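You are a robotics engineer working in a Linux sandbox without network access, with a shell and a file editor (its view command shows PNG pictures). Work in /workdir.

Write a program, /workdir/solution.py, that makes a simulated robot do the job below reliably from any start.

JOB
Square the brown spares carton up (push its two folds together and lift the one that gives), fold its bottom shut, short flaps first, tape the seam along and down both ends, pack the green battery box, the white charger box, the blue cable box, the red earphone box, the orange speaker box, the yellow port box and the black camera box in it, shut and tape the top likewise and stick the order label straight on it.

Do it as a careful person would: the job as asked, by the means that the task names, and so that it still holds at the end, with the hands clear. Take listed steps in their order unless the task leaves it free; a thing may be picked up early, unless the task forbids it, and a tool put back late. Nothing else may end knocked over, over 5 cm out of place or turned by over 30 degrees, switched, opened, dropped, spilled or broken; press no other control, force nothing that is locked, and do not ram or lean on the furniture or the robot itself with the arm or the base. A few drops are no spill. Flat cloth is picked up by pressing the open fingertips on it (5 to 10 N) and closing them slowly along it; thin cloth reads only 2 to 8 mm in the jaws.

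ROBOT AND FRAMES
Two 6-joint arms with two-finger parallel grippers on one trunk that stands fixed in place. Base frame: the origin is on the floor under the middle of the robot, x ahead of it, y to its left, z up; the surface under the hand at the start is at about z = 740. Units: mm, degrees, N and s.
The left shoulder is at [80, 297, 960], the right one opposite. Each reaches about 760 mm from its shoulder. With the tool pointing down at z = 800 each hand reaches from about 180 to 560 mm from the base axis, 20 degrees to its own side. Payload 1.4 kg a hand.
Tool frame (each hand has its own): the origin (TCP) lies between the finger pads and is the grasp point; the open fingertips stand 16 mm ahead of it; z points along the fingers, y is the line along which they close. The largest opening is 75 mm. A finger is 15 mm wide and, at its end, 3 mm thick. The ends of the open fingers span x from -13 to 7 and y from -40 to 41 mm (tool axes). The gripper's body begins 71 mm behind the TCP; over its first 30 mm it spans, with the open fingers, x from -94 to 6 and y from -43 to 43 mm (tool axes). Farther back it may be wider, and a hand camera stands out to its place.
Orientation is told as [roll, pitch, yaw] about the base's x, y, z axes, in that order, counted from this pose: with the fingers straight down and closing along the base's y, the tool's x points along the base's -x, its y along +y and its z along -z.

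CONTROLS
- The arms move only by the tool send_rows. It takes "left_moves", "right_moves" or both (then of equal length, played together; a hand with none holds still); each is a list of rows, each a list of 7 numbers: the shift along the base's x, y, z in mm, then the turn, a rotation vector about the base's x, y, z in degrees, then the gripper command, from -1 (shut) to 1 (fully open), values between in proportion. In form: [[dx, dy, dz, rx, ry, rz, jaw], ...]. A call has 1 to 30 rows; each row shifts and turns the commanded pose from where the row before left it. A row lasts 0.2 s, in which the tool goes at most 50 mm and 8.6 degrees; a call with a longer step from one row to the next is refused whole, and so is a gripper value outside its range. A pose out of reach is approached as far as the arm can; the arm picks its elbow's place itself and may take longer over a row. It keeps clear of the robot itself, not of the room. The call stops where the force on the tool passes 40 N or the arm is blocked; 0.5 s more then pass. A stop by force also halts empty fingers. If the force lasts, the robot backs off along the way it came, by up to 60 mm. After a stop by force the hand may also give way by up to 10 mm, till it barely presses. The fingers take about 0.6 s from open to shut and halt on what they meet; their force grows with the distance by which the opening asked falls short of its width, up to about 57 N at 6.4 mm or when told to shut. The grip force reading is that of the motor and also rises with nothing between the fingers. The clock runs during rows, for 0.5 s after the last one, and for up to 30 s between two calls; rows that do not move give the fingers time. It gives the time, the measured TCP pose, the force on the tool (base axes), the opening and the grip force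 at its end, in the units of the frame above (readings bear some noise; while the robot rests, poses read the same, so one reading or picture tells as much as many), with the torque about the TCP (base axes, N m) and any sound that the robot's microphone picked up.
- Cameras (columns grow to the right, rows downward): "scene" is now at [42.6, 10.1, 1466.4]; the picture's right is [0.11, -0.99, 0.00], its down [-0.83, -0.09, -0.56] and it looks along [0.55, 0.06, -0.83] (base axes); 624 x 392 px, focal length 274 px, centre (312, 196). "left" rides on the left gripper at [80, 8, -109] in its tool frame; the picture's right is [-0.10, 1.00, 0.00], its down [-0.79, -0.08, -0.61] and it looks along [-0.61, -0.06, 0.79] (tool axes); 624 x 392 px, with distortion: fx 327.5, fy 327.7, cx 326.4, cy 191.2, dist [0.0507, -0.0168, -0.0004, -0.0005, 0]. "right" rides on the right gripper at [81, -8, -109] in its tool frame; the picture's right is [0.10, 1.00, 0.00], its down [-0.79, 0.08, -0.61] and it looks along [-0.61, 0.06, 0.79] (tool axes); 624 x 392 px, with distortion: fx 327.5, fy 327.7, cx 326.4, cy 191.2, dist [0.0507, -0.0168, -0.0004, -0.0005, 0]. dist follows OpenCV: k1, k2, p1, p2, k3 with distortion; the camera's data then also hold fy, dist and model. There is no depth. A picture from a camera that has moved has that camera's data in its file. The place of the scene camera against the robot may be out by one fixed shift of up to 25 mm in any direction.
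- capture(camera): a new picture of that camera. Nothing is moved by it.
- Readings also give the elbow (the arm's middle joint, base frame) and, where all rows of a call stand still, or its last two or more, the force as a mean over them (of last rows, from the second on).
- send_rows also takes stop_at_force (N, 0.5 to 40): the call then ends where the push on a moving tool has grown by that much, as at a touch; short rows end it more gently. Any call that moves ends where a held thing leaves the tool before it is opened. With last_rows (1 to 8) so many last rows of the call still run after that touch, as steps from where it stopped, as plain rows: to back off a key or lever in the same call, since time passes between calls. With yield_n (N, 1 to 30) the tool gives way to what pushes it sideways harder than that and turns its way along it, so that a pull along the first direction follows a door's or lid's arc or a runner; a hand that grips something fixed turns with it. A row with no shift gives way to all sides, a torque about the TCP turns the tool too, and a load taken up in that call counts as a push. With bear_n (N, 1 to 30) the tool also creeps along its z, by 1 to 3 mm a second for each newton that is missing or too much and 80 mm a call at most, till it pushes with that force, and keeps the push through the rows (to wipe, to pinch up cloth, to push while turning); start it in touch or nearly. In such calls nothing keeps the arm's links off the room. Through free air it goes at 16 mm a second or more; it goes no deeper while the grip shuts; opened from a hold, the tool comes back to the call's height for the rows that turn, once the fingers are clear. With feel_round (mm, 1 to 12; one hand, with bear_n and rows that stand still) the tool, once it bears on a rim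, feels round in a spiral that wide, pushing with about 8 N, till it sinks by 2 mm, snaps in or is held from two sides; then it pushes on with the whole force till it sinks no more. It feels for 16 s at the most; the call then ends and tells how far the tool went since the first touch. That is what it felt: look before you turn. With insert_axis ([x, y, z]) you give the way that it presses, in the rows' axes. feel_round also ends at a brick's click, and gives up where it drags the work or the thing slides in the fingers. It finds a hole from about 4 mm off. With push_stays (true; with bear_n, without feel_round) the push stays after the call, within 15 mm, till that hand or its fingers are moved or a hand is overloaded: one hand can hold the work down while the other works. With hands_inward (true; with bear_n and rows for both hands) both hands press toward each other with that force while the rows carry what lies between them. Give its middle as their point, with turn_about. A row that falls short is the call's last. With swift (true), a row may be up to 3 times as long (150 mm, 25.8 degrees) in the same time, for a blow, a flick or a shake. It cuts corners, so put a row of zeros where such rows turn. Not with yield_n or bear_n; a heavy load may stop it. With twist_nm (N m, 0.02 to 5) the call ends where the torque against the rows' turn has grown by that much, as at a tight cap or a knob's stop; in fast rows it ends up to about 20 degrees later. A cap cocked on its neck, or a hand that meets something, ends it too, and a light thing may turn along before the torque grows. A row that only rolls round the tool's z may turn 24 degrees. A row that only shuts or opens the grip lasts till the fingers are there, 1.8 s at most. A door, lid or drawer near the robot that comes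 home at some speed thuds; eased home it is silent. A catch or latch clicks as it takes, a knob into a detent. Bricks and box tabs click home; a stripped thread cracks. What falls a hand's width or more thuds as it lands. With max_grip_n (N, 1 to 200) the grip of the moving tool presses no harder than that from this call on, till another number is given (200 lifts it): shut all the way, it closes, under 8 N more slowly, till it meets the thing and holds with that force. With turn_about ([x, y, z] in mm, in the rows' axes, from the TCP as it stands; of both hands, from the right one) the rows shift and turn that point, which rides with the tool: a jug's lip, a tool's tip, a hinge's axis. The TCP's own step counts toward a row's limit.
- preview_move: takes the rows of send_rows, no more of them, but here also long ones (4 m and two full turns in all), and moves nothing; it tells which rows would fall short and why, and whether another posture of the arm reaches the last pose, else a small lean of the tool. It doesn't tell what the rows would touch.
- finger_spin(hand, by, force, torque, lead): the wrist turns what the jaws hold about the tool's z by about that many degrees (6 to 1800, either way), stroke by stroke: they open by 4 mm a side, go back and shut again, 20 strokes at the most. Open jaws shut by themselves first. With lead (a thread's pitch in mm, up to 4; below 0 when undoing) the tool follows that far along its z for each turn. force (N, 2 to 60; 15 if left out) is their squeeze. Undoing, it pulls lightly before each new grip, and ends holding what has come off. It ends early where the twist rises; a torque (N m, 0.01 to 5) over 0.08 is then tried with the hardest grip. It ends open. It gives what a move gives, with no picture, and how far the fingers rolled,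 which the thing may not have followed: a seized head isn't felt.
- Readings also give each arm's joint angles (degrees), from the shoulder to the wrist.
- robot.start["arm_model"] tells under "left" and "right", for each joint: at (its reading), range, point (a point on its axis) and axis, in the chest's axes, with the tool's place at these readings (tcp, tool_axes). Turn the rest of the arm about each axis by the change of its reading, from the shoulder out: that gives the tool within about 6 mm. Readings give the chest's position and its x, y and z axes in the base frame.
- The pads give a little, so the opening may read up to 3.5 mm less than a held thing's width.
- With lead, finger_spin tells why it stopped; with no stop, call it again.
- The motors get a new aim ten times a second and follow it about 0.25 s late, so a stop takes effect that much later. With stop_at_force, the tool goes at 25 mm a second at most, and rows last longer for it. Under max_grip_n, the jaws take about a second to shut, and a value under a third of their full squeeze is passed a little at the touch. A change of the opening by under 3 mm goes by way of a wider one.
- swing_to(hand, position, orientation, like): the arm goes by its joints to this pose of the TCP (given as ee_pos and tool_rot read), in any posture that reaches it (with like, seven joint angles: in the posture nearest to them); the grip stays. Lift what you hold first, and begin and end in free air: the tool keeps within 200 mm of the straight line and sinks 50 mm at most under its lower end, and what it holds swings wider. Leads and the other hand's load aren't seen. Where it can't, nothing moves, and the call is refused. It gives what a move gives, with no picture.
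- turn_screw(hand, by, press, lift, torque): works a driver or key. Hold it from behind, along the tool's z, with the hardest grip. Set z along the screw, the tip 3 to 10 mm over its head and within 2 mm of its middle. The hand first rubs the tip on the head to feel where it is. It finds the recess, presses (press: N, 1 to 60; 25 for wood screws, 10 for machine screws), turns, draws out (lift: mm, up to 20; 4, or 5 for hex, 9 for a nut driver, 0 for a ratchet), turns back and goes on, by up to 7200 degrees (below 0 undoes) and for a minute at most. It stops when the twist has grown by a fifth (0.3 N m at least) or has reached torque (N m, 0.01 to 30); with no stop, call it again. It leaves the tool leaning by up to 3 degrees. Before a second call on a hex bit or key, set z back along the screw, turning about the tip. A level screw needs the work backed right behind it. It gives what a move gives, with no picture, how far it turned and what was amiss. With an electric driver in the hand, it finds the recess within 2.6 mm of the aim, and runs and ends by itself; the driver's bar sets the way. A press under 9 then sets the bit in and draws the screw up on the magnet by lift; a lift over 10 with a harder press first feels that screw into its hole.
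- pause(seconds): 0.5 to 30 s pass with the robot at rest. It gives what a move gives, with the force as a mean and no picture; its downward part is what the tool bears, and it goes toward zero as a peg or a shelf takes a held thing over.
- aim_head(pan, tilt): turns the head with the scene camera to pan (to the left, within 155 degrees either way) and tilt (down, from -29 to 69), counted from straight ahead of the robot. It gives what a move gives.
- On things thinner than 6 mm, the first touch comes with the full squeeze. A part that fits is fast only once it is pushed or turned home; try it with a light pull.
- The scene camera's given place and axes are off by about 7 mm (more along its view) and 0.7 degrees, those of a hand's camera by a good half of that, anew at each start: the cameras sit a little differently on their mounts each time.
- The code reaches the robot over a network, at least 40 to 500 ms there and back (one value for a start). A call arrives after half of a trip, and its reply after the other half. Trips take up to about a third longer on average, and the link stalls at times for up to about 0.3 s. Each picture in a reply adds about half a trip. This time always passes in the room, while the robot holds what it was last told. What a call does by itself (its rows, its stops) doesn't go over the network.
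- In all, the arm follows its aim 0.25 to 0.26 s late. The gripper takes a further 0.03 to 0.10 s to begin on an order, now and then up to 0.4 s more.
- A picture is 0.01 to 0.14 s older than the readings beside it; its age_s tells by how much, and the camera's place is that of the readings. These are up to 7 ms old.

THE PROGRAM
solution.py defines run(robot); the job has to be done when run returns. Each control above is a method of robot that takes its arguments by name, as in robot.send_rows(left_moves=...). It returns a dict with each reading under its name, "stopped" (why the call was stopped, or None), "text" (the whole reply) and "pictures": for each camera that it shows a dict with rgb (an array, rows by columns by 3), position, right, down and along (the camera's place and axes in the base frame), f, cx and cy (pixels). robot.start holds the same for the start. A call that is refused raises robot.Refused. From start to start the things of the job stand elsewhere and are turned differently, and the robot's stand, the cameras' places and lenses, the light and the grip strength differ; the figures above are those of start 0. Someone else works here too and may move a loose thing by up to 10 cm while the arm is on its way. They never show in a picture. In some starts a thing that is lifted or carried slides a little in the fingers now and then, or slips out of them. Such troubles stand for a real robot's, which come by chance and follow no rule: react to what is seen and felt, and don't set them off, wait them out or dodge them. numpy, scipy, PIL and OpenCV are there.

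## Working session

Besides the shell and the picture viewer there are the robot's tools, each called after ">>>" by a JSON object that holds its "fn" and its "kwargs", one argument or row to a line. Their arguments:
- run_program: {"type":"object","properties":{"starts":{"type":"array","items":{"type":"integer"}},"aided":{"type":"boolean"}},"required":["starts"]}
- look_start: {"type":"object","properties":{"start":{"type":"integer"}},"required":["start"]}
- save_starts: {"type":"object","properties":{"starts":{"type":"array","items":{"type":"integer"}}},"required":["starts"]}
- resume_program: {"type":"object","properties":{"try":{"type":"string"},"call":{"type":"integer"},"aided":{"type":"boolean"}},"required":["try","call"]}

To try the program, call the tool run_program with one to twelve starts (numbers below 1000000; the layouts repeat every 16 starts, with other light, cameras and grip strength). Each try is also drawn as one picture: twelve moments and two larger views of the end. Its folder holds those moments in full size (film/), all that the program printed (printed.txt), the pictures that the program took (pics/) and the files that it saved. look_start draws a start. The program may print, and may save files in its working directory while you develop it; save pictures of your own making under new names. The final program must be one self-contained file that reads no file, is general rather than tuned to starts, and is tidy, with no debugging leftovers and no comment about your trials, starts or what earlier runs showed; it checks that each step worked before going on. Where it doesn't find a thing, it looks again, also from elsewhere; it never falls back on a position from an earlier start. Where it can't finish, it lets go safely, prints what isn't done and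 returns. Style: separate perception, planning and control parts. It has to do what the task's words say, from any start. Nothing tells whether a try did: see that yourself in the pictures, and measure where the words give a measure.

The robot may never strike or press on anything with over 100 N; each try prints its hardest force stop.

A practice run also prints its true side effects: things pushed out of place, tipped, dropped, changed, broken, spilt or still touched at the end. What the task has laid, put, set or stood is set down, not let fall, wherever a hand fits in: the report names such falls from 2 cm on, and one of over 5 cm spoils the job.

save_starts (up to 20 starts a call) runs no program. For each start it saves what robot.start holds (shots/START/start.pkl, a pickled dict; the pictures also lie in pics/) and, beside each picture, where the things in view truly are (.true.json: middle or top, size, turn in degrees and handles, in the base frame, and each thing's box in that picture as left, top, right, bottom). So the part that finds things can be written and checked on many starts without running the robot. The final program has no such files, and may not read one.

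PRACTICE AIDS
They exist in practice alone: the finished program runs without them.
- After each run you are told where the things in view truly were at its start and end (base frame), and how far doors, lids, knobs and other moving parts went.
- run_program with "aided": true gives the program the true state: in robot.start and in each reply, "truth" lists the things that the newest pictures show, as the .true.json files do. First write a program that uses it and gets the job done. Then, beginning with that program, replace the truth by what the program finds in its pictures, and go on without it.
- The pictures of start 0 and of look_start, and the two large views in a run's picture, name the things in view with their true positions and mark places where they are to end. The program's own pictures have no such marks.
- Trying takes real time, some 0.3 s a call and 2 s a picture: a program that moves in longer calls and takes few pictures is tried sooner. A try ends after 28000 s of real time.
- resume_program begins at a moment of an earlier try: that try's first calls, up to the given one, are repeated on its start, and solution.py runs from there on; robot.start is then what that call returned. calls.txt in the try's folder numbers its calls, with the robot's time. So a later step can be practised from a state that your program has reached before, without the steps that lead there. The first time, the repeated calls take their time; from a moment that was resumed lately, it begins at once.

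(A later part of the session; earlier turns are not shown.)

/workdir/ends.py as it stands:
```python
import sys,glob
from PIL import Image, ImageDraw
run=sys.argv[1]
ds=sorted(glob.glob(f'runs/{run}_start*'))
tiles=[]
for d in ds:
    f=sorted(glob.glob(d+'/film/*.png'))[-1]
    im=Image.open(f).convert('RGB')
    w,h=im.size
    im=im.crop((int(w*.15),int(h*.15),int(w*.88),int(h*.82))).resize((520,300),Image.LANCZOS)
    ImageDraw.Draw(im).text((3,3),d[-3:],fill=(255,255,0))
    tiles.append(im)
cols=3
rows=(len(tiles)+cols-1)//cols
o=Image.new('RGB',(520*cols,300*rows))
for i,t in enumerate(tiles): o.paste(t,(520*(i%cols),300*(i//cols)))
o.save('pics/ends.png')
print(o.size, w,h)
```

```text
truly, at the start (base frame, mm): brown spares carton middle [442.0, 14.0, 742.0], turned -76.0 degrees; green battery box middle [480.0, 229.0, 749.0], turned -152.0 degrees; brown spares carton inside top [398.0, 3.0, 828.0], turned -76.0 degrees; white charger box middle [363.0, 198.0, 757.0], turned -40.0 degrees; blue cable box middle [599.0, 231.0, 752.0], turned -86.0 degrees; red earphone box middle [333.0, 285.0, 754.0], turned -99.0 degrees; orange speaker box middle [536.0, 362.0, 753.0], turned -75.0 degrees; yellow port box middle [345.0, -327.0, 750.0], turned -100.0 degrees; black camera box middle [421.0, 325.0, 751.0], turned 45.0 degrees; brown spares carton back bottom flap middle [393.0, -174.0, 752.0], turned to 0.0 degrees (shut 90.0, open 0.0); brown spares carton front bottom flap middle [351.0, -9.0, 742.0], turned to 0.0 degrees (shut 90.0, open 0.0); brown spares carton left bottom flap middle [346.0, 26.0, 749.0], turned to 0.0 degrees (shut 90.0, open 0.0); brown spares carton back wall middle [484.0, -151.0, 752.0], turned to 178.0 degrees (shut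 90.0, open 0.0); brown spares carton left wall middle [433.0, 48.0, 749.0], turned to 2.0 degrees (shut 90.0, open 0.0); brown spares carton back top flap middle [575.0, -127.0, 752.0], turned to 0.0 degrees (shut 90.0, open 0.0); red tape gun middle [449.0, -358.0, 769.0], turned 5.0 degrees
truly, at the end (base frame, mm): brown spares carton middle [471.0, 62.0, 792.0], turned -28.0 degrees; order label middle [431.0, -67.0, 845.0], turned -119.0 degrees; brown spares carton back top flap middle [413.0, -55.0, 843.0], turned to 90.2 degrees (shut 90.0, open 0.0); brown spares carton left top flap middle [363.0, 22.0, 839.0], turned to 90.0 degrees (shut 90.0, open 0.0); brown spares carton back wall middle [393.0, -93.0, 792.0], turned to 91.4 degrees (shut 90.0, open 0.0); red tape gun middle [448.0, -354.0, 769.0], turned 5.0 degrees; brown spares carton left wall middle [325.0, 41.0, 792.0], turned to 88.6 degrees (shut 90.0, open 0.0); brown spares carton front top flap middle [451.0, 24.0, 843.0], turned to 90.2 degrees (shut 90.0, open 0.0); brown spares carton right top flap middle [501.0, -53.0, 839.0], turned to 90.0 degrees (shut 90.0, open 0.0)
truly, parts that move: brown spares carton back bottom flap turns from 90 (shut) to 0 (open) degrees: 0 at the start, 0 to 90.3 on the way, 90 at the end; brown spares carton front bottom flap turns from 90 (shut) to 0 (open) degrees: 0 at the start, -0.4 to 90.3 on the way, 90 at the end; brown spares carton left bottom flap turns from 90 (shut) to 0 (open) degrees: 0 at the start, 0 to 149.5 on the way, 89.7 at the end; brown spares carton back wall turns from 90 (shut) to 0 (open) degrees: 178 at the start, 45 to 178 on the way, 91.4 at the end; brown spares carton left wall turns from 90 (shut) to 0 (open) degrees: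 2 at the start, 2 to 135 on the way, 88.6 at the end; brown spares carton back top flap turns from 90 (shut) to 0 (open) degrees: 0 at the start, -2 to 90.3 on the way, 90.2 at the end; brown spares carton left top flap turns from 90 (shut) to 0 (open) degrees: 0 at the start, -2.4 to 145.9 on the way, 90 at the end; brown spares carton front top flap turns from 90 (shut) to 0 (open) degrees: 0 at the start, 0 to 90.3 on the way, 90.2 at the end
The order is packed, taped and labelled.

start 288: the program ran to its end; ended at 1064 s after 496 calls; force stops 0; side effects: none; picture: runs/095_start288/film.png
truly, at the start (base frame, mm): brown spares carton middle [473.0, 75.0, 742.0], turned -93.0 degrees; green battery box middle [448.0, 280.0, 749.0], turned 18.0 degrees; brown spares carton inside top [428.0, 78.0, 828.0], turned -93.0 degrees; white charger box middle [670.0, 267.0, 757.0], turned -80.0 degrees; blue cable box middle [664.0, 361.0, 752.0], turned 154.0 degrees; red earphone box middle [353.0, 334.0, 754.0], turned -74.0 degrees; orange speaker box middle [561.0, 253.0, 753.0], turned -110.0 degrees; yellow port box middle [396.0, -295.0, 750.0], turned -60.0 degrees; black camera box middle [667.0, 99.0, 751.0], turned -27.0 degrees; order label middle [728.0, -385.0, 815.0], turned -133.0 degrees; brown spares carton back bottom flap middle [370.0, -89.0, 752.0], turned to 0.0 degrees (shut 90.0, open 0.0); brown spares carton front bottom flap middle [379.0, 80.0, 742.0], turned to 0.0 degrees (shut 90.0, open 0.0); brown spares carton back wall middle [464.0, -94.0, 752.0], turned to 178.0 degrees (shut 90.0, open 0.0); brown spares carton left bottom flap middle [385.0, 115.0, 749.0], turned to 0.0 degrees (shut 90.0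, open 0.0); brown spares carton left wall middle [475.0, 111.0, 749.0], turned to 2.0 degrees (shut 90.0, open 0.0); brown spares carton back top flap middle [558.0, -99.0, 752.0], turned to 0.0 degrees (shut 90.0, open 0.0)
truly, at the end (base frame, mm): brown spares carton middle [476.0, 57.0, 792.0], turned -31.0 degrees; order label middle [431.0, -60.0, 845.0], turned -120.0 degrees; brown spares carton back top flap middle [412.0, -57.0, 843.0], turned to 90.2 degrees (shut 90.0, open 0.0); brown spares carton back wall middle [390.0, -94.0, 792.0], turned to 91.4 degrees (shut 90.0, open 0.0); brown spares carton left top flap middle [366.0, 22.0, 839.0], turned to 89.9 degrees (shut 90.0, open 0.0); brown spares carton left wall middle [328.0, 44.0, 792.0], turned to 88.6 degrees (shut 90.0, open 0.0); brown spares carton front top flap middle [454.0, 20.0, 843.0], turned to 90.2 degrees (shut 90.0, open 0.0); brown spares carton right top flap middle [500.0, -60.0, 839.0], turned to 89.9 degrees (shut 90.0, open 0.0); red tape gun middle [496.0, -352.0, 769.0], turned 5.0 degrees
truly, parts that move: brown spares carton back bottom flap turns from 90 (shut) to 0 (open) degrees: 0 at the start, 0 to 90.3 on the way, 90 at the end; brown spares carton front bottom flap turns from 90 (shut) to 0 (open) degrees: 0 at the start, -0.4 to 90.3 on the way, 90 at the end; brown spares carton back wall turns from 90 (shut) to 0 (open) degrees: 178 at the start, 45 to 178 on the way, 91.4 at the end; brown spares carton left bottom flap turns from 90 (shut) to 0 (open) degrees: 0 at the start, 0 to 148.4 on the way, 89.7 at the end; brown spares carton left wall turns from 90 (shut) to 0 (open) degrees: 2 at the start, 2 to 135 on the way, 88.6 at the end; brown spares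 carton back top flap turns from 90 (shut) to 0 (open) degrees: 0 at the start, -1.6 to 90.3 on the way, 90.2 at the end; brown spares carton left top flap turns from 90 (shut) to 0 (open) degrees: 0 at the start, -2.3 to 145.5 on the way, 89.9 at the end; brown spares carton front top flap turns from 90 (shut) to 0 (open) degrees: 0 at the start, -0.1 to 90.3 on the way, 90.2 at the end
The order is packed, taped and labelled.

start 289: the program ran to its end; ended at 1260 s after 557 calls; force stops 0; side effects: none; picture: runs/095_start289/film.png
truly, at the start (base frame, mm): brown spares carton middle [481.0, -13.0, 742.0], turned -78.0 degrees; green battery box middle [421.0, 178.0, 749.0], turned -148.0 degrees; brown spares carton inside top [437.0, -22.0, 828.0], turned -78.0 degrees; white charger box middle [668.0, 93.0, 757.0], turned -106.0 degrees; blue cable box middle [521.0, 216.0, 752.0], turned -36.0 degrees; red earphone box middle [330.0, 151.0, 754.0], turned 172.0 degrees; orange speaker box middle [680.0, 304.0, 753.0], turned 73.0 degrees; yellow port box middle [378.0, -378.0, 750.0], turned -55.0 degrees; black camera box middle [624.0, 223.0, 751.0], turned -133.0 degrees; order label middle [728.0, -431.0, 815.0], turned -120.0 degrees; brown spares carton back bottom flap middle [425.0, -199.0, 752.0], turned to 0.0 degrees (shut 90.0, open 0.0); brown spares carton front bottom flap middle [389.0, -33.0, 742.0], turned to 0.0 degrees (shut 90.0, open 0.0); brown spares carton left bottom flap middle [385.0, 3.0, 749.0], turned to 0.0 degrees (shut 90.0, open 0.0); brown spares carton back wall middle [517.0, -179.0, 752.0], turned to 178.0 degrees (shut 90.0, open 0.0); brown spares carton left wall middle [473.0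, 22.0, 749.0], turned to 2.0 degrees (shut 90.0, open 0.0); brown spares carton back top flap middle [608.0, -159.0, 752.0], turned to 0.0 degrees (shut 90.0, open 0.0)
truly, at the end (base frame, mm): brown spares carton middle [479.0, 56.0, 792.0], turned -31.0 degrees; order label middle [429.0, -67.0, 845.0], turned -121.0 degrees; brown spares carton back top flap middle [416.0, -58.0, 843.0], turned to 90.2 degrees (shut 90.0, open 0.0); brown spares carton left top flap middle [369.0, 22.0, 839.0], turned to 89.9 degrees (shut 90.0, open 0.0); brown spares carton back wall middle [394.0, -95.0, 792.0], turned to 91.4 degrees (shut 90.0, open 0.0); brown spares carton left wall middle [332.0, 43.0, 792.0], turned to 88.6 degrees (shut 90.0, open 0.0); brown spares carton front top flap middle [457.0, 19.0, 843.0], turned to 90.2 degrees (shut 90.0, open 0.0); brown spares carton right top flap middle [503.0, -60.0, 839.0], turned to 89.9 degrees (shut 90.0, open 0.0); red tape gun middle [500.0, -411.0, 769.0], turned 6.0 degrees
truly, parts that move: brown spares carton back bottom flap turns from 90 (shut) to 0 (open) degrees: 0 at the start, 0 to 90.3 on the way, 90 at the end; brown spares carton front bottom flap turns from 90 (shut) to 0 (open) degrees: 0 at the start, -0.5 to 90.3 on the way, 90 at the end; brown spares carton left bottom flap turns from 90 (shut) to 0 (open) degrees: 0 at the start, 0 to 150.1 on the way, 89.7 at the end; brown spares carton back wall turns from 90 (shut) to 0 (open) degrees: 178 at the start, 45 to 178 on the way, 91.4 at the end; brown spares carton left wall turns from 90 (shut) to 0 (open) degrees: 2 at the start, 2 to 135 on the way, 88.6 at the end; brown spares carton back top flap turns from 90 (shut) to 0 (open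) degrees: 0 at the start, -1 to 90.3 on the way, 90.2 at the end; brown spares carton left top flap turns from 90 (shut) to 0 (open) degrees: 0 at the start, -1.1 to 145.9 on the way, 89.9 at the end; brown spares carton front top flap turns from 90 (shut) to 0 (open) degrees: 0 at the start, 0 to 90.3 on the way, 90.2 at the end
Drawing back, as stopped in row 5 (left hand): the held thing left the tool; the commanded pose is now the measured one.
The order is packed, taped and labelled.

start 290: the program ran to its end; ended at 1074 s after 528 calls; force stops 0; side effects: none; picture: runs/095_start290/film.png
truly, at the start (base frame, mm): brown spares carton middle [448.0, 99.0, 742.0], turned -99.0 degrees; green battery box middle [677.0, -11.0, 749.0], turned 13.0 degrees; brown spares carton inside top [404.0, 106.0, 828.0], turned -99.0 degrees; white charger box middle [407.0, 331.0, 757.0], turned -91.0 degrees; blue cable box middle [658.0, 340.0, 752.0], turned 179.0 degrees; red earphone box middle [370.0, 406.0, 754.0], turned 90.0 degrees; orange speaker box middle [528.0, 292.0, 753.0], turned 143.0 degrees; yellow port box middle [375.0, -242.0, 750.0], turned -109.0 degrees; black camera box middle [571.0, 376.0, 751.0], turned -139.0 degrees; order label middle [737.0, -326.0, 815.0], turned -131.0 degrees; brown spares carton back bottom flap middle [329.0, -55.0, 752.0], turned to 0.0 degrees (shut 90.0, open 0.0); brown spares carton back wall middle [422.0, -69.0, 752.0], turned to 178.0 degrees (shut 90.0, open 0.0); brown spares carton front bottom flap middle [355.0, 113.0, 742.0], turned to 0.0 degrees (shut 90.0, open 0.0); brown spares carton left bottom flap middle [364.0, 148.0, 749.0], turned to 0.0 degrees (shut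 90.0, open 0.0); brown spares carton left wall middle [453.0, 134.0, 749.0], turned to 2.0 degrees (shut 90.0, open 0.0); brown spares carton back top flap middle [515.0, -83.0, 752.0], turned to 0.0 degrees (shut 90.0, open 0.0)
truly, at the end (base frame, mm): brown spares carton middle [483.0, 93.0, 792.0], turned -31.0 degrees; order label middle [439.0, -25.0, 845.0], turned -121.0 degrees; brown spares carton left top flap middle [373.0, 60.0, 839.0], turned to 90.0 degrees (shut 90.0, open 0.0); brown spares carton left wall middle [335.0, 81.0, 792.0], turned to 88.6 degrees (shut 90.0, open 0.0); brown spares carton front top flap middle [460.0, 57.0, 843.0], turned to 90.2 degrees (shut 90.0, open 0.0); brown spares carton back top flap middle [419.0, -20.0, 843.0], turned to 90.2 degrees (shut 90.0, open 0.0); brown spares carton back wall middle [396.0, -57.0, 792.0], turned to 91.4 degrees (shut 90.0, open 0.0); red tape gun middle [499.0, -306.0, 769.0], turned 5.0 degrees; brown spares carton right top flap middle [506.0, -23.0, 839.0], turned to 90.0 degrees (shut 90.0, open 0.0)
truly, parts that move: brown spares carton back bottom flap turns from 90 (shut) to 0 (open) degrees: 0 at the start, -1.5 to 90.3 on the way, 90 at the end; brown spares carton back wall turns from 90 (shut) to 0 (open) degrees: 178 at the start, 45 to 178 on the way, 91.4 at the end; brown spares carton front bottom flap turns from 90 (shut) to 0 (open) degrees: 0 at the start, -1.5 to 90.3 on the way, 90 at the end; brown spares carton left bottom flap turns from 90 (shut) to 0 (open) degrees: 0 at the start, 0 to 148.4 on the way, 89.7 at the end; brown spares carton left wall turns from 90 (shut) to 0 (open) degrees: 2 at the start, 2 to 135 on the way, 88.6 at the end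; brown spares carton back top flap turns from 90 (shut) to 0 (open) degrees: 0 at the start, -1.6 to 90.3 on the way, 90.2 at the end; brown spares carton left top flap turns from 90 (shut) to 0 (open) degrees: 0 at the start, 0 to 145.8 on the way, 90 at the end; brown spares carton front top flap turns from 90 (shut) to 0 (open) degrees: 0 at the start, 0 to 90.3 on the way, 90.2 at the end
Drawing back, as stopped in row 2 (right hand): the held thing left the tool; the commanded pose is now the measured one.
The order is packed, taped and labelled.

start 291: the program ran to its end; ended at 1100 s after 494 calls; force stops 0; side effects: none; picture: runs/095_start291/film.png
truly, at the start (base frame, mm): brown spares carton middle [438.0, -83.0, 742.0], turned -75.0 degrees; green battery box middle [665.0, 106.0, 749.0], turned -22.0 degrees; brown spares carton inside top [395.0, -95.0, 828.0], turned -75.0 degrees; white charger box middle [424.0, 133.0, 757.0], turned -151.0 degrees; blue cable box middle [422.0, 255.0, 752.0], turned 6.0 degrees; red earphone box middle [501.0, 237.0, 754.0], turned 18.0 degrees; orange speaker box middle [559.0, 123.0, 753.0], turned 28.0 degrees; yellow port box middle [307.0, -421.0, 750.0], turned -62.0 degrees; black camera box middle [314.0, 229.0, 751.0], turned 8.0 degrees; order label middle [682.0, -482.0, 815.0], turned -143.0 degrees; brown spares carton left bottom flap middle [342.0, -72.0, 749.0], turned to 0.0 degrees (shut 90.0, open 0.0); brown spares carton front bottom flap middle [347.0, -107.0, 742.0], turned to 0.0 degrees (shut 90.0, open 0.0); brown spares carton left wall middle [429.0, -49.0, 749.0], turned to 2.0 degrees (shut 90.0, open 0.0); brown spares carton back bottom flap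 middle [391.0, -272.0, 752.0], turned to 0.0 degrees (shut 90.0, open 0.0); brown spares carton back wall middle [482.0, -247.0, 752.0], turned to 178.0 degrees (shut 90.0, open 0.0); brown spares carton left top flap middle [516.0, -26.0, 749.0], turned to 0.0 degrees (shut 90.0, open 0.0)
truly, at the end (base frame, mm): brown spares carton middle [463.0, -13.0, 792.0], turned -89.0 degrees; green battery box middle [407.0, -91.0, 756.0], turned 0.0 degrees; brown spares carton inside top [376.0, -15.0, 748.0], turned -89.0 degrees; white charger box middle [551.0, 267.0, 757.0], turned -172.0 degrees; red earphone box middle [499.0, 237.0, 754.0], turned 17.0 degrees; orange speaker box middle [280.0, -246.0, 753.0], turned 22.0 degrees; yellow port box middle [401.0, 53.0, 757.0], turned 0.0 degrees; black camera box middle [314.0, 229.0, 751.0], turned 8.0 degrees; order label middle [682.0, -482.0, 815.0], turned -143.0 degrees; brown spares carton right top flap middle [378.0, -140.0, 882.0], turned to -0.0 degrees (shut 90.0, open 0.0); brown spares carton left top flap middle [374.0, 104.0, 882.0], turned to 0.0 degrees (shut 90.0, open 0.0); brown spares carton back top flap middle [289.0, -23.0, 886.0], turned to -0.9 degrees (shut 90.0, open 0.0); brown spares carton right wall middle [378.0, -140.0, 792.0], turned to 87.8 degrees (shut 90.0, open 0.0); brown spares carton left wall middle [374.0, 104.0, 792.0], turned to 87.8 degrees (shut 90.0, open 0.0); brown spares carton front top flap middle [462.0, -13.0, 886.0], turned to 1.2 degrees (shut 90.0, open 0.0); brown spares carton back wall middle [289.0, -23.0, 792.0], turned to 92.2 degrees (shut 90.0, open 0.0)
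truly, parts that move: brown spares carton left bottom flap turns from 90 (shut) to 0 (open) degrees: 0 at the start, 0 to 148.1 on the way, 89.8 at the end; brown spares carton front bottom flap turns from 90 (shut) to 0 (open) degrees: 0 at the start, -1.5 to 90.3 on the way, 90.1 at the end; brown spares carton left wall turns from 90 (shut) to 0 (open) degrees: 2 at the start, 2 to 135 on the way, 87.8 at the end; brown spares carton back bottom flap turns from 90 (shut) to 0 (open) degrees: 0 at the start, -1.4 to 90.3 on the way, 90 at the end; brown spares carton back wall turns from 90 (shut) to 0 (open) degrees: 178 at the start, 45 to 178 on the way, 92.2 at the end; brown spares carton left top flap turns from 90 (shut) to 0 (open) degrees: 0 at the start, 0 to 0 on the way, 0 at the end; brown spares carton front top flap turns from 90 (shut) to 0 (open) degrees: 0 at the start, 0 to 2.8 on the way, 1.2 at the end; brown spares carton back top flap turns from 90 (shut) to 0 (open) degrees: 0 at the start, -1 to 0.3 on the way, -0.9 at the end
Drawing back, as the left hand has missed its grasp.
Drawing back, as the left hand has missed its grasp.
Drawing back, as the left hand has missed its grasp.
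Drawing back, as the left hand has missed its grasp.
Drawing back, as the left hand has missed its grasp.
Drawing back, as the left hand has missed its grasp.
Stopped at step 14, as the left hand has missed its grasp.
Not done: pack the red box; pack the white box; pack the black box; pack the orange box; fold the short flaps of the top; turn the top's seam to the gun; shut and tape the top; stick the label on.

start 292: the program ran to its end; ended at 1093 s after 523 calls; force stops 0; side effects: none; picture: runs/095_start292/film.png
truly, at the start (base frame, mm): brown spares carton middle [420.0, -19.0, 742.0], turned -111.0 degrees; green battery box middle [414.0, 179.0, 749.0], turned -13.0 degrees; brown spares carton inside top [378.0, -3.0, 828.0], turned -111.0 degrees; white charger box middle [275.0, 161.0, 757.0], turned 94.0 degrees; blue cable box middle [539.0, 227.0, 752.0], turned 122.0 degrees; red earphone box middle [274.0, 308.0, 754.0], turned -176.0 degrees; orange speaker box middle [556.0, 314.0, 753.0], turned 78.0 degrees; yellow port box middle [325.0, -331.0, 750.0], turned -60.0 degrees; black camera box middle [428.0, 282.0, 751.0], turned 16.0 degrees; order label middle [635.0, -394.0, 815.0], turned -132.0 degrees; brown spares carton back bottom flap middle [272.0, -145.0, 752.0], turned to 0.0 degrees (shut 90.0, open 0.0); brown spares carton front bottom flap middle [332.0, 14.0, 742.0], turned to 0.0 degrees (shut 90.0, open 0.0); brown spares carton back wall middle [360.0, -178.0, 752.0], turned to 178.0 degrees (shut 90.0, open 0.0); brown spares carton left bottom flap middle [348.0, 46.0, 749.0], turned to 0.0 degrees (shut 90.0, open 0.0); brown spares carton left wall middle [432.0, 14.0, 749.0], turned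 to 2.0 degrees (shut 90.0, open 0.0); brown spares carton back top flap middle [448.0, -211.0, 752.0], turned to 0.0 degrees (shut 90.0, open 0.0)
truly, at the end (base frame, mm): brown spares carton middle [456.0, 52.0, 792.0], turned -39.0 degrees; order label middle [405.0, -74.0, 845.0], turned -128.0 degrees; brown spares carton back top flap middle [376.0, -51.0, 843.0], turned to 90.2 degrees (shut 90.0, open 0.0); brown spares carton left top flap middle [342.0, 34.0, 839.0], turned to 89.9 degrees (shut 90.0, open 0.0); brown spares carton back wall middle [349.0, -84.0, 792.0], turned to 91.3 degrees (shut 90.0, open 0.0); red tape gun middle [397.0, -405.0, 769.0], turned 6.0 degrees; brown spares carton left wall middle [308.0, 61.0, 792.0], turned to 88.7 degrees (shut 90.0, open 0.0); brown spares carton right top flap middle [463.0, -67.0, 839.0], turned to 89.9 degrees (shut 90.0, open 0.0); brown spares carton front top flap middle [428.0, 19.0, 843.0], turned to 90.2 degrees (shut 90.0, open 0.0); brown spares carton right wall middle [496.0, -93.0, 792.0], turned to 88.7 degrees (shut 90.0, open 0.0)
truly, parts that move: brown spares carton back bottom flap turns from 90 (shut) to 0 (open) degrees: 0 at the start, -1.5 to 90.3 on the way, 90 at the end; brown spares carton front bottom flap turns from 90 (shut) to 0 (open) degrees: 0 at the start, -1.5 to 90.3 on the way, 90 at the end; brown spares carton back wall turns from 90 (shut) to 0 (open) degrees: 178 at the start, 45 to 178 on the way, 91.3 at the end; brown spares carton left bottom flap turns from 90 (shut) to 0 (open) degrees: 0 at the start, 0 to 147.7 on the way, 89.7 at the end; brown spares carton left wall turns from 90 (shut) to 0 (open) degrees: 2 at the start, 2 to 135 on the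 way, 88.7 at the end; brown spares carton back top flap turns from 90 (shut) to 0 (open) degrees: 0 at the start, -1.6 to 90.3 on the way, 90.2 at the end; brown spares carton left top flap turns from 90 (shut) to 0 (open) degrees: 0 at the start, -2.3 to 145.9 on the way, 89.9 at the end; brown spares carton front top flap turns from 90 (shut) to 0 (open) degrees: 0 at the start, 0 to 90.3 on the way, 90.2 at the end
Drawing back, as the carton's fold does not give.
The order is packed, taped and labelled.

start 293: the program ran to its end; ended at 1145 s after 498 calls; force stops 0; side effects: none; picture: runs/095_start293/film.png
truly, at the start (base frame, mm): brown spares carton middle [387.0, 41.0, 742.0], turned -94.0 degrees; green battery box middle [399.0, 232.0, 749.0], turned -110.0 degrees; brown spares carton inside top [343.0, 44.0, 828.0], turned -94.0 degrees; white charger box middle [295.0, 263.0, 757.0], turned -118.0 degrees; blue cable box middle [578.0, 71.0, 752.0], turned -40.0 degrees; red earphone box middle [258.0, 353.0, 754.0], turned -9.0 degrees; orange speaker box middle [505.0, 296.0, 753.0], turned 159.0 degrees; yellow port box middle [297.0, -343.0, 750.0], turned -65.0 degrees; black camera box middle [492.0, 211.0, 751.0], turned 162.0 degrees; order label middle [642.0, -343.0, 815.0], turned -136.0 degrees; brown spares carton back bottom flap middle [281.0, -122.0, 752.0], turned to 0.0 degrees (shut 90.0, open 0.0); brown spares carton back wall middle [374.0, -129.0, 752.0], turned to 178.0 degrees (shut 90.0, open 0.0); brown spares carton front bottom flap middle [294.0, 48.0, 742.0], turned to 0.0 degrees (shut 90.0, open 0.0); brown spares carton left bottom flap middle [300.0, 83.0, 749.0], turned to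 0.0 degrees (shut 90.0, open 0.0); brown spares carton left wall middle [390.0, 76.0, 749.0], turned to 2.0 degrees (shut 90.0, open 0.0); brown spares carton back top flap middle [468.0, -136.0, 752.0], turned to 0.0 degrees (shut 90.0, open 0.0)
truly, at the end (base frame, mm): brown spares carton middle [470.0, 57.0, 792.0], turned -27.0 degrees; order label middle [429.0, -75.0, 845.0], turned -118.0 degrees; brown spares carton back top flap middle [414.0, -61.0, 843.0], turned to 90.2 degrees (shut 90.0, open 0.0); red tape gun middle [405.0, -359.0, 769.0], turned 6.0 degrees; brown spares carton back wall middle [395.0, -100.0, 792.0], turned to 91.5 degrees (shut 90.0, open 0.0); brown spares carton left top flap middle [363.0, 15.0, 839.0], turned to 90.0 degrees (shut 90.0, open 0.0); brown spares carton left wall middle [324.0, 33.0, 792.0], turned to 88.5 degrees (shut 90.0, open 0.0); brown spares carton front top flap middle [450.0, 18.0, 843.0], turned to 90.2 degrees (shut 90.0, open 0.0); brown spares carton right top flap middle [502.0, -58.0, 839.0], turned to 90.2 degrees (shut 90.0, open 0.0)
truly, parts that move: brown spares carton back bottom flap turns from 90 (shut) to 0 (open) degrees: 0 at the start, 0 to 90.3 on the way, 90 at the end; brown spares carton back wall turns from 90 (shut) to 0 (open) degrees: 178 at the start, 45 to 178 on the way, 91.5 at the end; brown spares carton front bottom flap turns from 90 (shut) to 0 (open) degrees: 0 at the start, -0.3 to 90.3 on the way, 90 at the end; brown spares carton left bottom flap turns from 90 (shut) to 0 (open) degrees: 0 at the start, 0 to 147.7 on the way, 89.7 at the end; brown spares carton left wall turns from 90 (shut) to 0 (open) degrees: 2 at the start, 2 to 135 on the way,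 88.5 at the end; brown spares carton back top flap turns from 90 (shut) to 0 (open) degrees: 0 at the start, -0.9 to 90.3 on the way, 90.2 at the end; brown spares carton left top flap turns from 90 (shut) to 0 (open) degrees: 0 at the start, -0.8 to 141.4 on the way, 90 at the end; brown spares carton front top flap turns from 90 (shut) to 0 (open) degrees: 0 at the start, 0 to 90.3 on the way, 90.2 at the end
Drawing back, as stopped in row 1 (left hand): the held thing left the tool; the commanded pose is now the measured one.
The order is packed, taped and labelled.

start 294: the program ran to its end; ended at 979 s after 460 calls; force stops 0; side effects: none; picture: runs/095_start294/film.png
truly, at the start (base frame, mm): brown spares carton middle [395.0, 74.0, 742.0], turned -92.0 degrees; green battery box middle [420.0, 323.0, 749.0], turned 61.0 degrees; brown spares carton inside top [351.0, 76.0, 828.0], turned -92.0 degrees; white charger box middle [292.0, 290.0, 757.0], turned -71.0 degrees; blue cable box middle [575.0, 249.0, 752.0], turned 171.0 degrees; red earphone box middle [258.0, 402.0, 754.0], turned -28.0 degrees; orange speaker box middle [539.0, 353.0, 753.0], turned -30.0 degrees; yellow port box middle [265.0, -277.0, 750.0], turned -89.0 degrees; black camera box middle [398.0, 413.0, 751.0], turned 1.0 degrees; order label middle [645.0, -331.0, 815.0], turned -124.0 degrees; brown spares carton back bottom flap middle [295.0, -92.0, 752.0], turned to 0.0 degrees (shut 90.0, open 0.0); brown spares carton back wall middle [388.0, -96.0, 752.0], turned to 178.0 degrees (shut 90.0, open 0.0); brown spares carton front bottom flap middle [301.0, 78.0, 742.0], turned to 0.0 degrees (shut 90.0, open 0.0); brown spares carton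 left bottom flap middle [307.0, 113.0, 749.0], turned to 0.0 degrees (shut 90.0, open 0.0); brown spares carton left wall middle [397.0, 109.0, 749.0], turned to 2.0 degrees (shut 90.0, open 0.0); brown spares carton left top flap middle [487.0, 106.0, 749.0], turned to 0.0 degrees (shut 90.0, open 0.0)
truly, at the end (base frame, mm): brown spares carton middle [466.0, 103.0, 792.0], turned -28.0 degrees; order label middle [428.0, -23.0, 845.0], turned -118.0 degrees; brown spares carton left top flap middle [357.0, 63.0, 839.0], turned to 90.0 degrees (shut 90.0, open 0.0); red tape gun middle [403.0, -308.0, 769.0], turned 5.0 degrees; brown spares carton left wall middle [319.0, 82.0, 792.0], turned to 88.7 degrees (shut 90.0, open 0.0); brown spares carton front top flap middle [445.0, 64.0, 843.0], turned to 90.2 degrees (shut 90.0, open 0.0); brown spares carton back top flap middle [408.0, -14.0, 843.0], turned to 90.2 degrees (shut 90.0, open 0.0); brown spares carton back wall middle [388.0, -53.0, 792.0], turned to 91.3 degrees (shut 90.0, open 0.0); brown spares carton right top flap middle [496.0, -12.0, 839.0], turned to 90.0 degrees (shut 90.0, open 0.0)
truly, parts that move: brown spares carton back bottom flap turns from 90 (shut) to 0 (open) degrees: 0 at the start, -1.5 to 90.3 on the way, 90 at the end; brown spares carton back wall turns from 90 (shut) to 0 (open) degrees: 178 at the start, 45 to 178 on the way, 91.3 at the end; brown spares carton front bottom flap turns from 90 (shut) to 0 (open) degrees: 0 at the start, -1.5 to 90.3 on the way, 90 at the end; brown spares carton left bottom flap turns from 90 (shut) to 0 (open) degrees: 0 at the start, 0 to 147.8 on the way, 89.7 at the end; brown spares carton left wall turns from 90 (shut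) to 0 (open) degrees: 2 at the start, 2 to 135 on the way, 88.7 at the end; brown spares carton left top flap turns from 90 (shut) to 0 (open) degrees: 0 at the start, -1.5 to 145.9 on the way, 90 at the end; brown spares carton front top flap turns from 90 (shut) to 0 (open) degrees: 0 at the start, 0 to 90.3 on the way, 90.2 at the end; brown spares carton back top flap turns from 90 (shut) to 0 (open) degrees: 0 at the start, -1.7 to 90.3 on the way, 90.2 at the end
The order is packed, taped and labelled.

start 295: the program ran to its end; ended at 1492 s after 609 calls; force stops 0; side effects: none; picture: runs/095_start295/film.png
truly, at the start (base frame, mm): brown spares carton middle [523.0, -87.0, 742.0], turned -100.0 degrees; green battery box middle [547.0, 227.0, 749.0], turned 51.0 degrees; brown spares carton inside top [479.0, -79.0, 828.0], turned -100.0 degrees; white charger box middle [379.0, 130.0, 757.0], turned 167.0 degrees; blue cable box middle [722.0, -102.0, 752.0], turned 53.0 degrees; red earphone box middle [421.0, 231.0, 754.0], turned -140.0 degrees; orange speaker box middle [678.0, 191.0, 753.0], turned 149.0 degrees; yellow port box middle [480.0, -414.0, 750.0], turned -116.0 degrees; black camera box middle [743.0, 35.0, 751.0], turned 151.0 degrees; order label middle [779.0, -458.0, 815.0], turned -147.0 degrees; brown spares carton back bottom flap middle [400.0, -237.0, 752.0], turned to 0.0 degrees (shut 90.0, open 0.0); brown spares carton front bottom flap middle [431.0, -70.0, 742.0], turned to 0.0 degrees (shut 90.0, open 0.0); brown spares carton left bottom flap middle [441.0, -36.0, 749.0], turned to 0.0 degrees (shut 90.0, open 0.0); brown spares carton back wall middle [492.0, -254.0, 752.0], turned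 to 178.0 degrees (shut 90.0, open 0.0); brown spares carton left wall middle [529.0, -52.0, 749.0], turned to 2.0 degrees (shut 90.0, open 0.0); brown spares carton back top flap middle [585.0, -271.0, 752.0], turned to 0.0 degrees (shut 90.0, open 0.0)
truly, at the end (base frame, mm): brown spares carton middle [527.0, 56.0, 792.0], turned -31.0 degrees; order label middle [480.0, -64.0, 845.0], turned -120.0 degrees; brown spares carton back top flap middle [463.0, -58.0, 843.0], turned to 90.1 degrees (shut 90.0, open 0.0); brown spares carton left top flap middle [417.0, 22.0, 839.0], turned to 89.9 degrees (shut 90.0, open 0.0); brown spares carton back wall middle [440.0, -95.0, 792.0], turned to 91.5 degrees (shut 90.0, open 0.0); brown spares carton left wall middle [379.0, 44.0, 792.0], turned to 88.5 degrees (shut 90.0, open 0.0); brown spares carton front top flap middle [504.0, 19.0, 843.0], turned to 90.2 degrees (shut 90.0, open 0.0); brown spares carton right top flap middle [550.0, -61.0, 839.0], turned to 89.9 degrees (shut 90.0, open 0.0)
truly, parts that move: brown spares carton back bottom flap turns from 90 (shut) to 0 (open) degrees: 0 at the start, 0 to 90.3 on the way, 90 at the end; brown spares carton front bottom flap turns from 90 (shut) to 0 (open) degrees: 0 at the start, -0.3 to 90.3 on the way, 90 at the end; brown spares carton left bottom flap turns from 90 (shut) to 0 (open) degrees: 0 at the start, 0 to 146.3 on the way, 89.7 at the end; brown spares carton back wall turns from 90 (shut) to 0 (open) degrees: 178 at the start, 45 to 178 on the way, 91.5 at the end; brown spares carton left wall turns from 90 (shut) to 0 (open) degrees: 2 at the start, 2 to 135 on the way, 88.5 at the end; brown spares carton back top flap turns from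 90 (shut) to 0 (open) degrees: 0 at the start, -1 to 90.3 on the way, 90.1 at the end; brown spares carton left top flap turns from 90 (shut) to 0 (open) degrees: 0 at the start, -1.1 to 141.3 on the way, 89.9 at the end; brown spares carton front top flap turns from 90 (shut) to 0 (open) degrees: 0 at the start, -5.5 to 90.3 on the way, 90.2 at the end
Drawing back, as the white box is never where it was seen.
Drawing back, as the black box cannot be taken as it lies.
Drawing back, as stopped in row 6 (left hand): the arm was blocked (forearm on something outside); the commanded pose is now the measured one.
The order is packed, taped and labelled.
```

```bash
cd /workdir && cmp solution.py final_v4.py && echo same && timeout 60 python3 ends.py 095; ls runs | tail -15; ls runs/095_start291/pics | tail -30; cat runs/095_start291/printed.txt | tail -30
```

```text
same
(1560, 1200) 640 400
094_start12
094_start5
094_start8
095_start284
095_start285
095_start286
095_start287
095_start288
095_start289
095_start290
095_start291
095_start292
095_start293
095_start294
095_start295
474_scene.json
474_scene.png
476_left.json
476_left.png
478_scene.json
478_scene.png
481_left.json
481_left.png
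493_scene.json
493_scene.png
494_left.json
494_left.png
495_right.json
495_right.png
496_scene.json
496_scene.png
498_left.json
498_left.png
500_scene.json
500_scene.png
503_left.json
503_left.png
515_scene.json
515_scene.png
517_scene.json
517_scene.png
518_right.json
518_right.png
531_scene.json
531_scene.png
Drawing back, as the left hand has missed its grasp.
Drawing back, as the left hand has missed its grasp.
Drawing back, as the left hand has missed its grasp.
Drawing back, as the left hand has missed its grasp.
Drawing back, as the left hand has missed its grasp.
Drawing back, as the left hand has missed its grasp.
Stopped at step 14, as the left hand has missed its grasp.
Not done: pack the red box; pack the white box; pack the black box; pack the orange box; fold the short flaps of the top; turn the top's seam to the gun; shut and tape the top; stick the label on.
```

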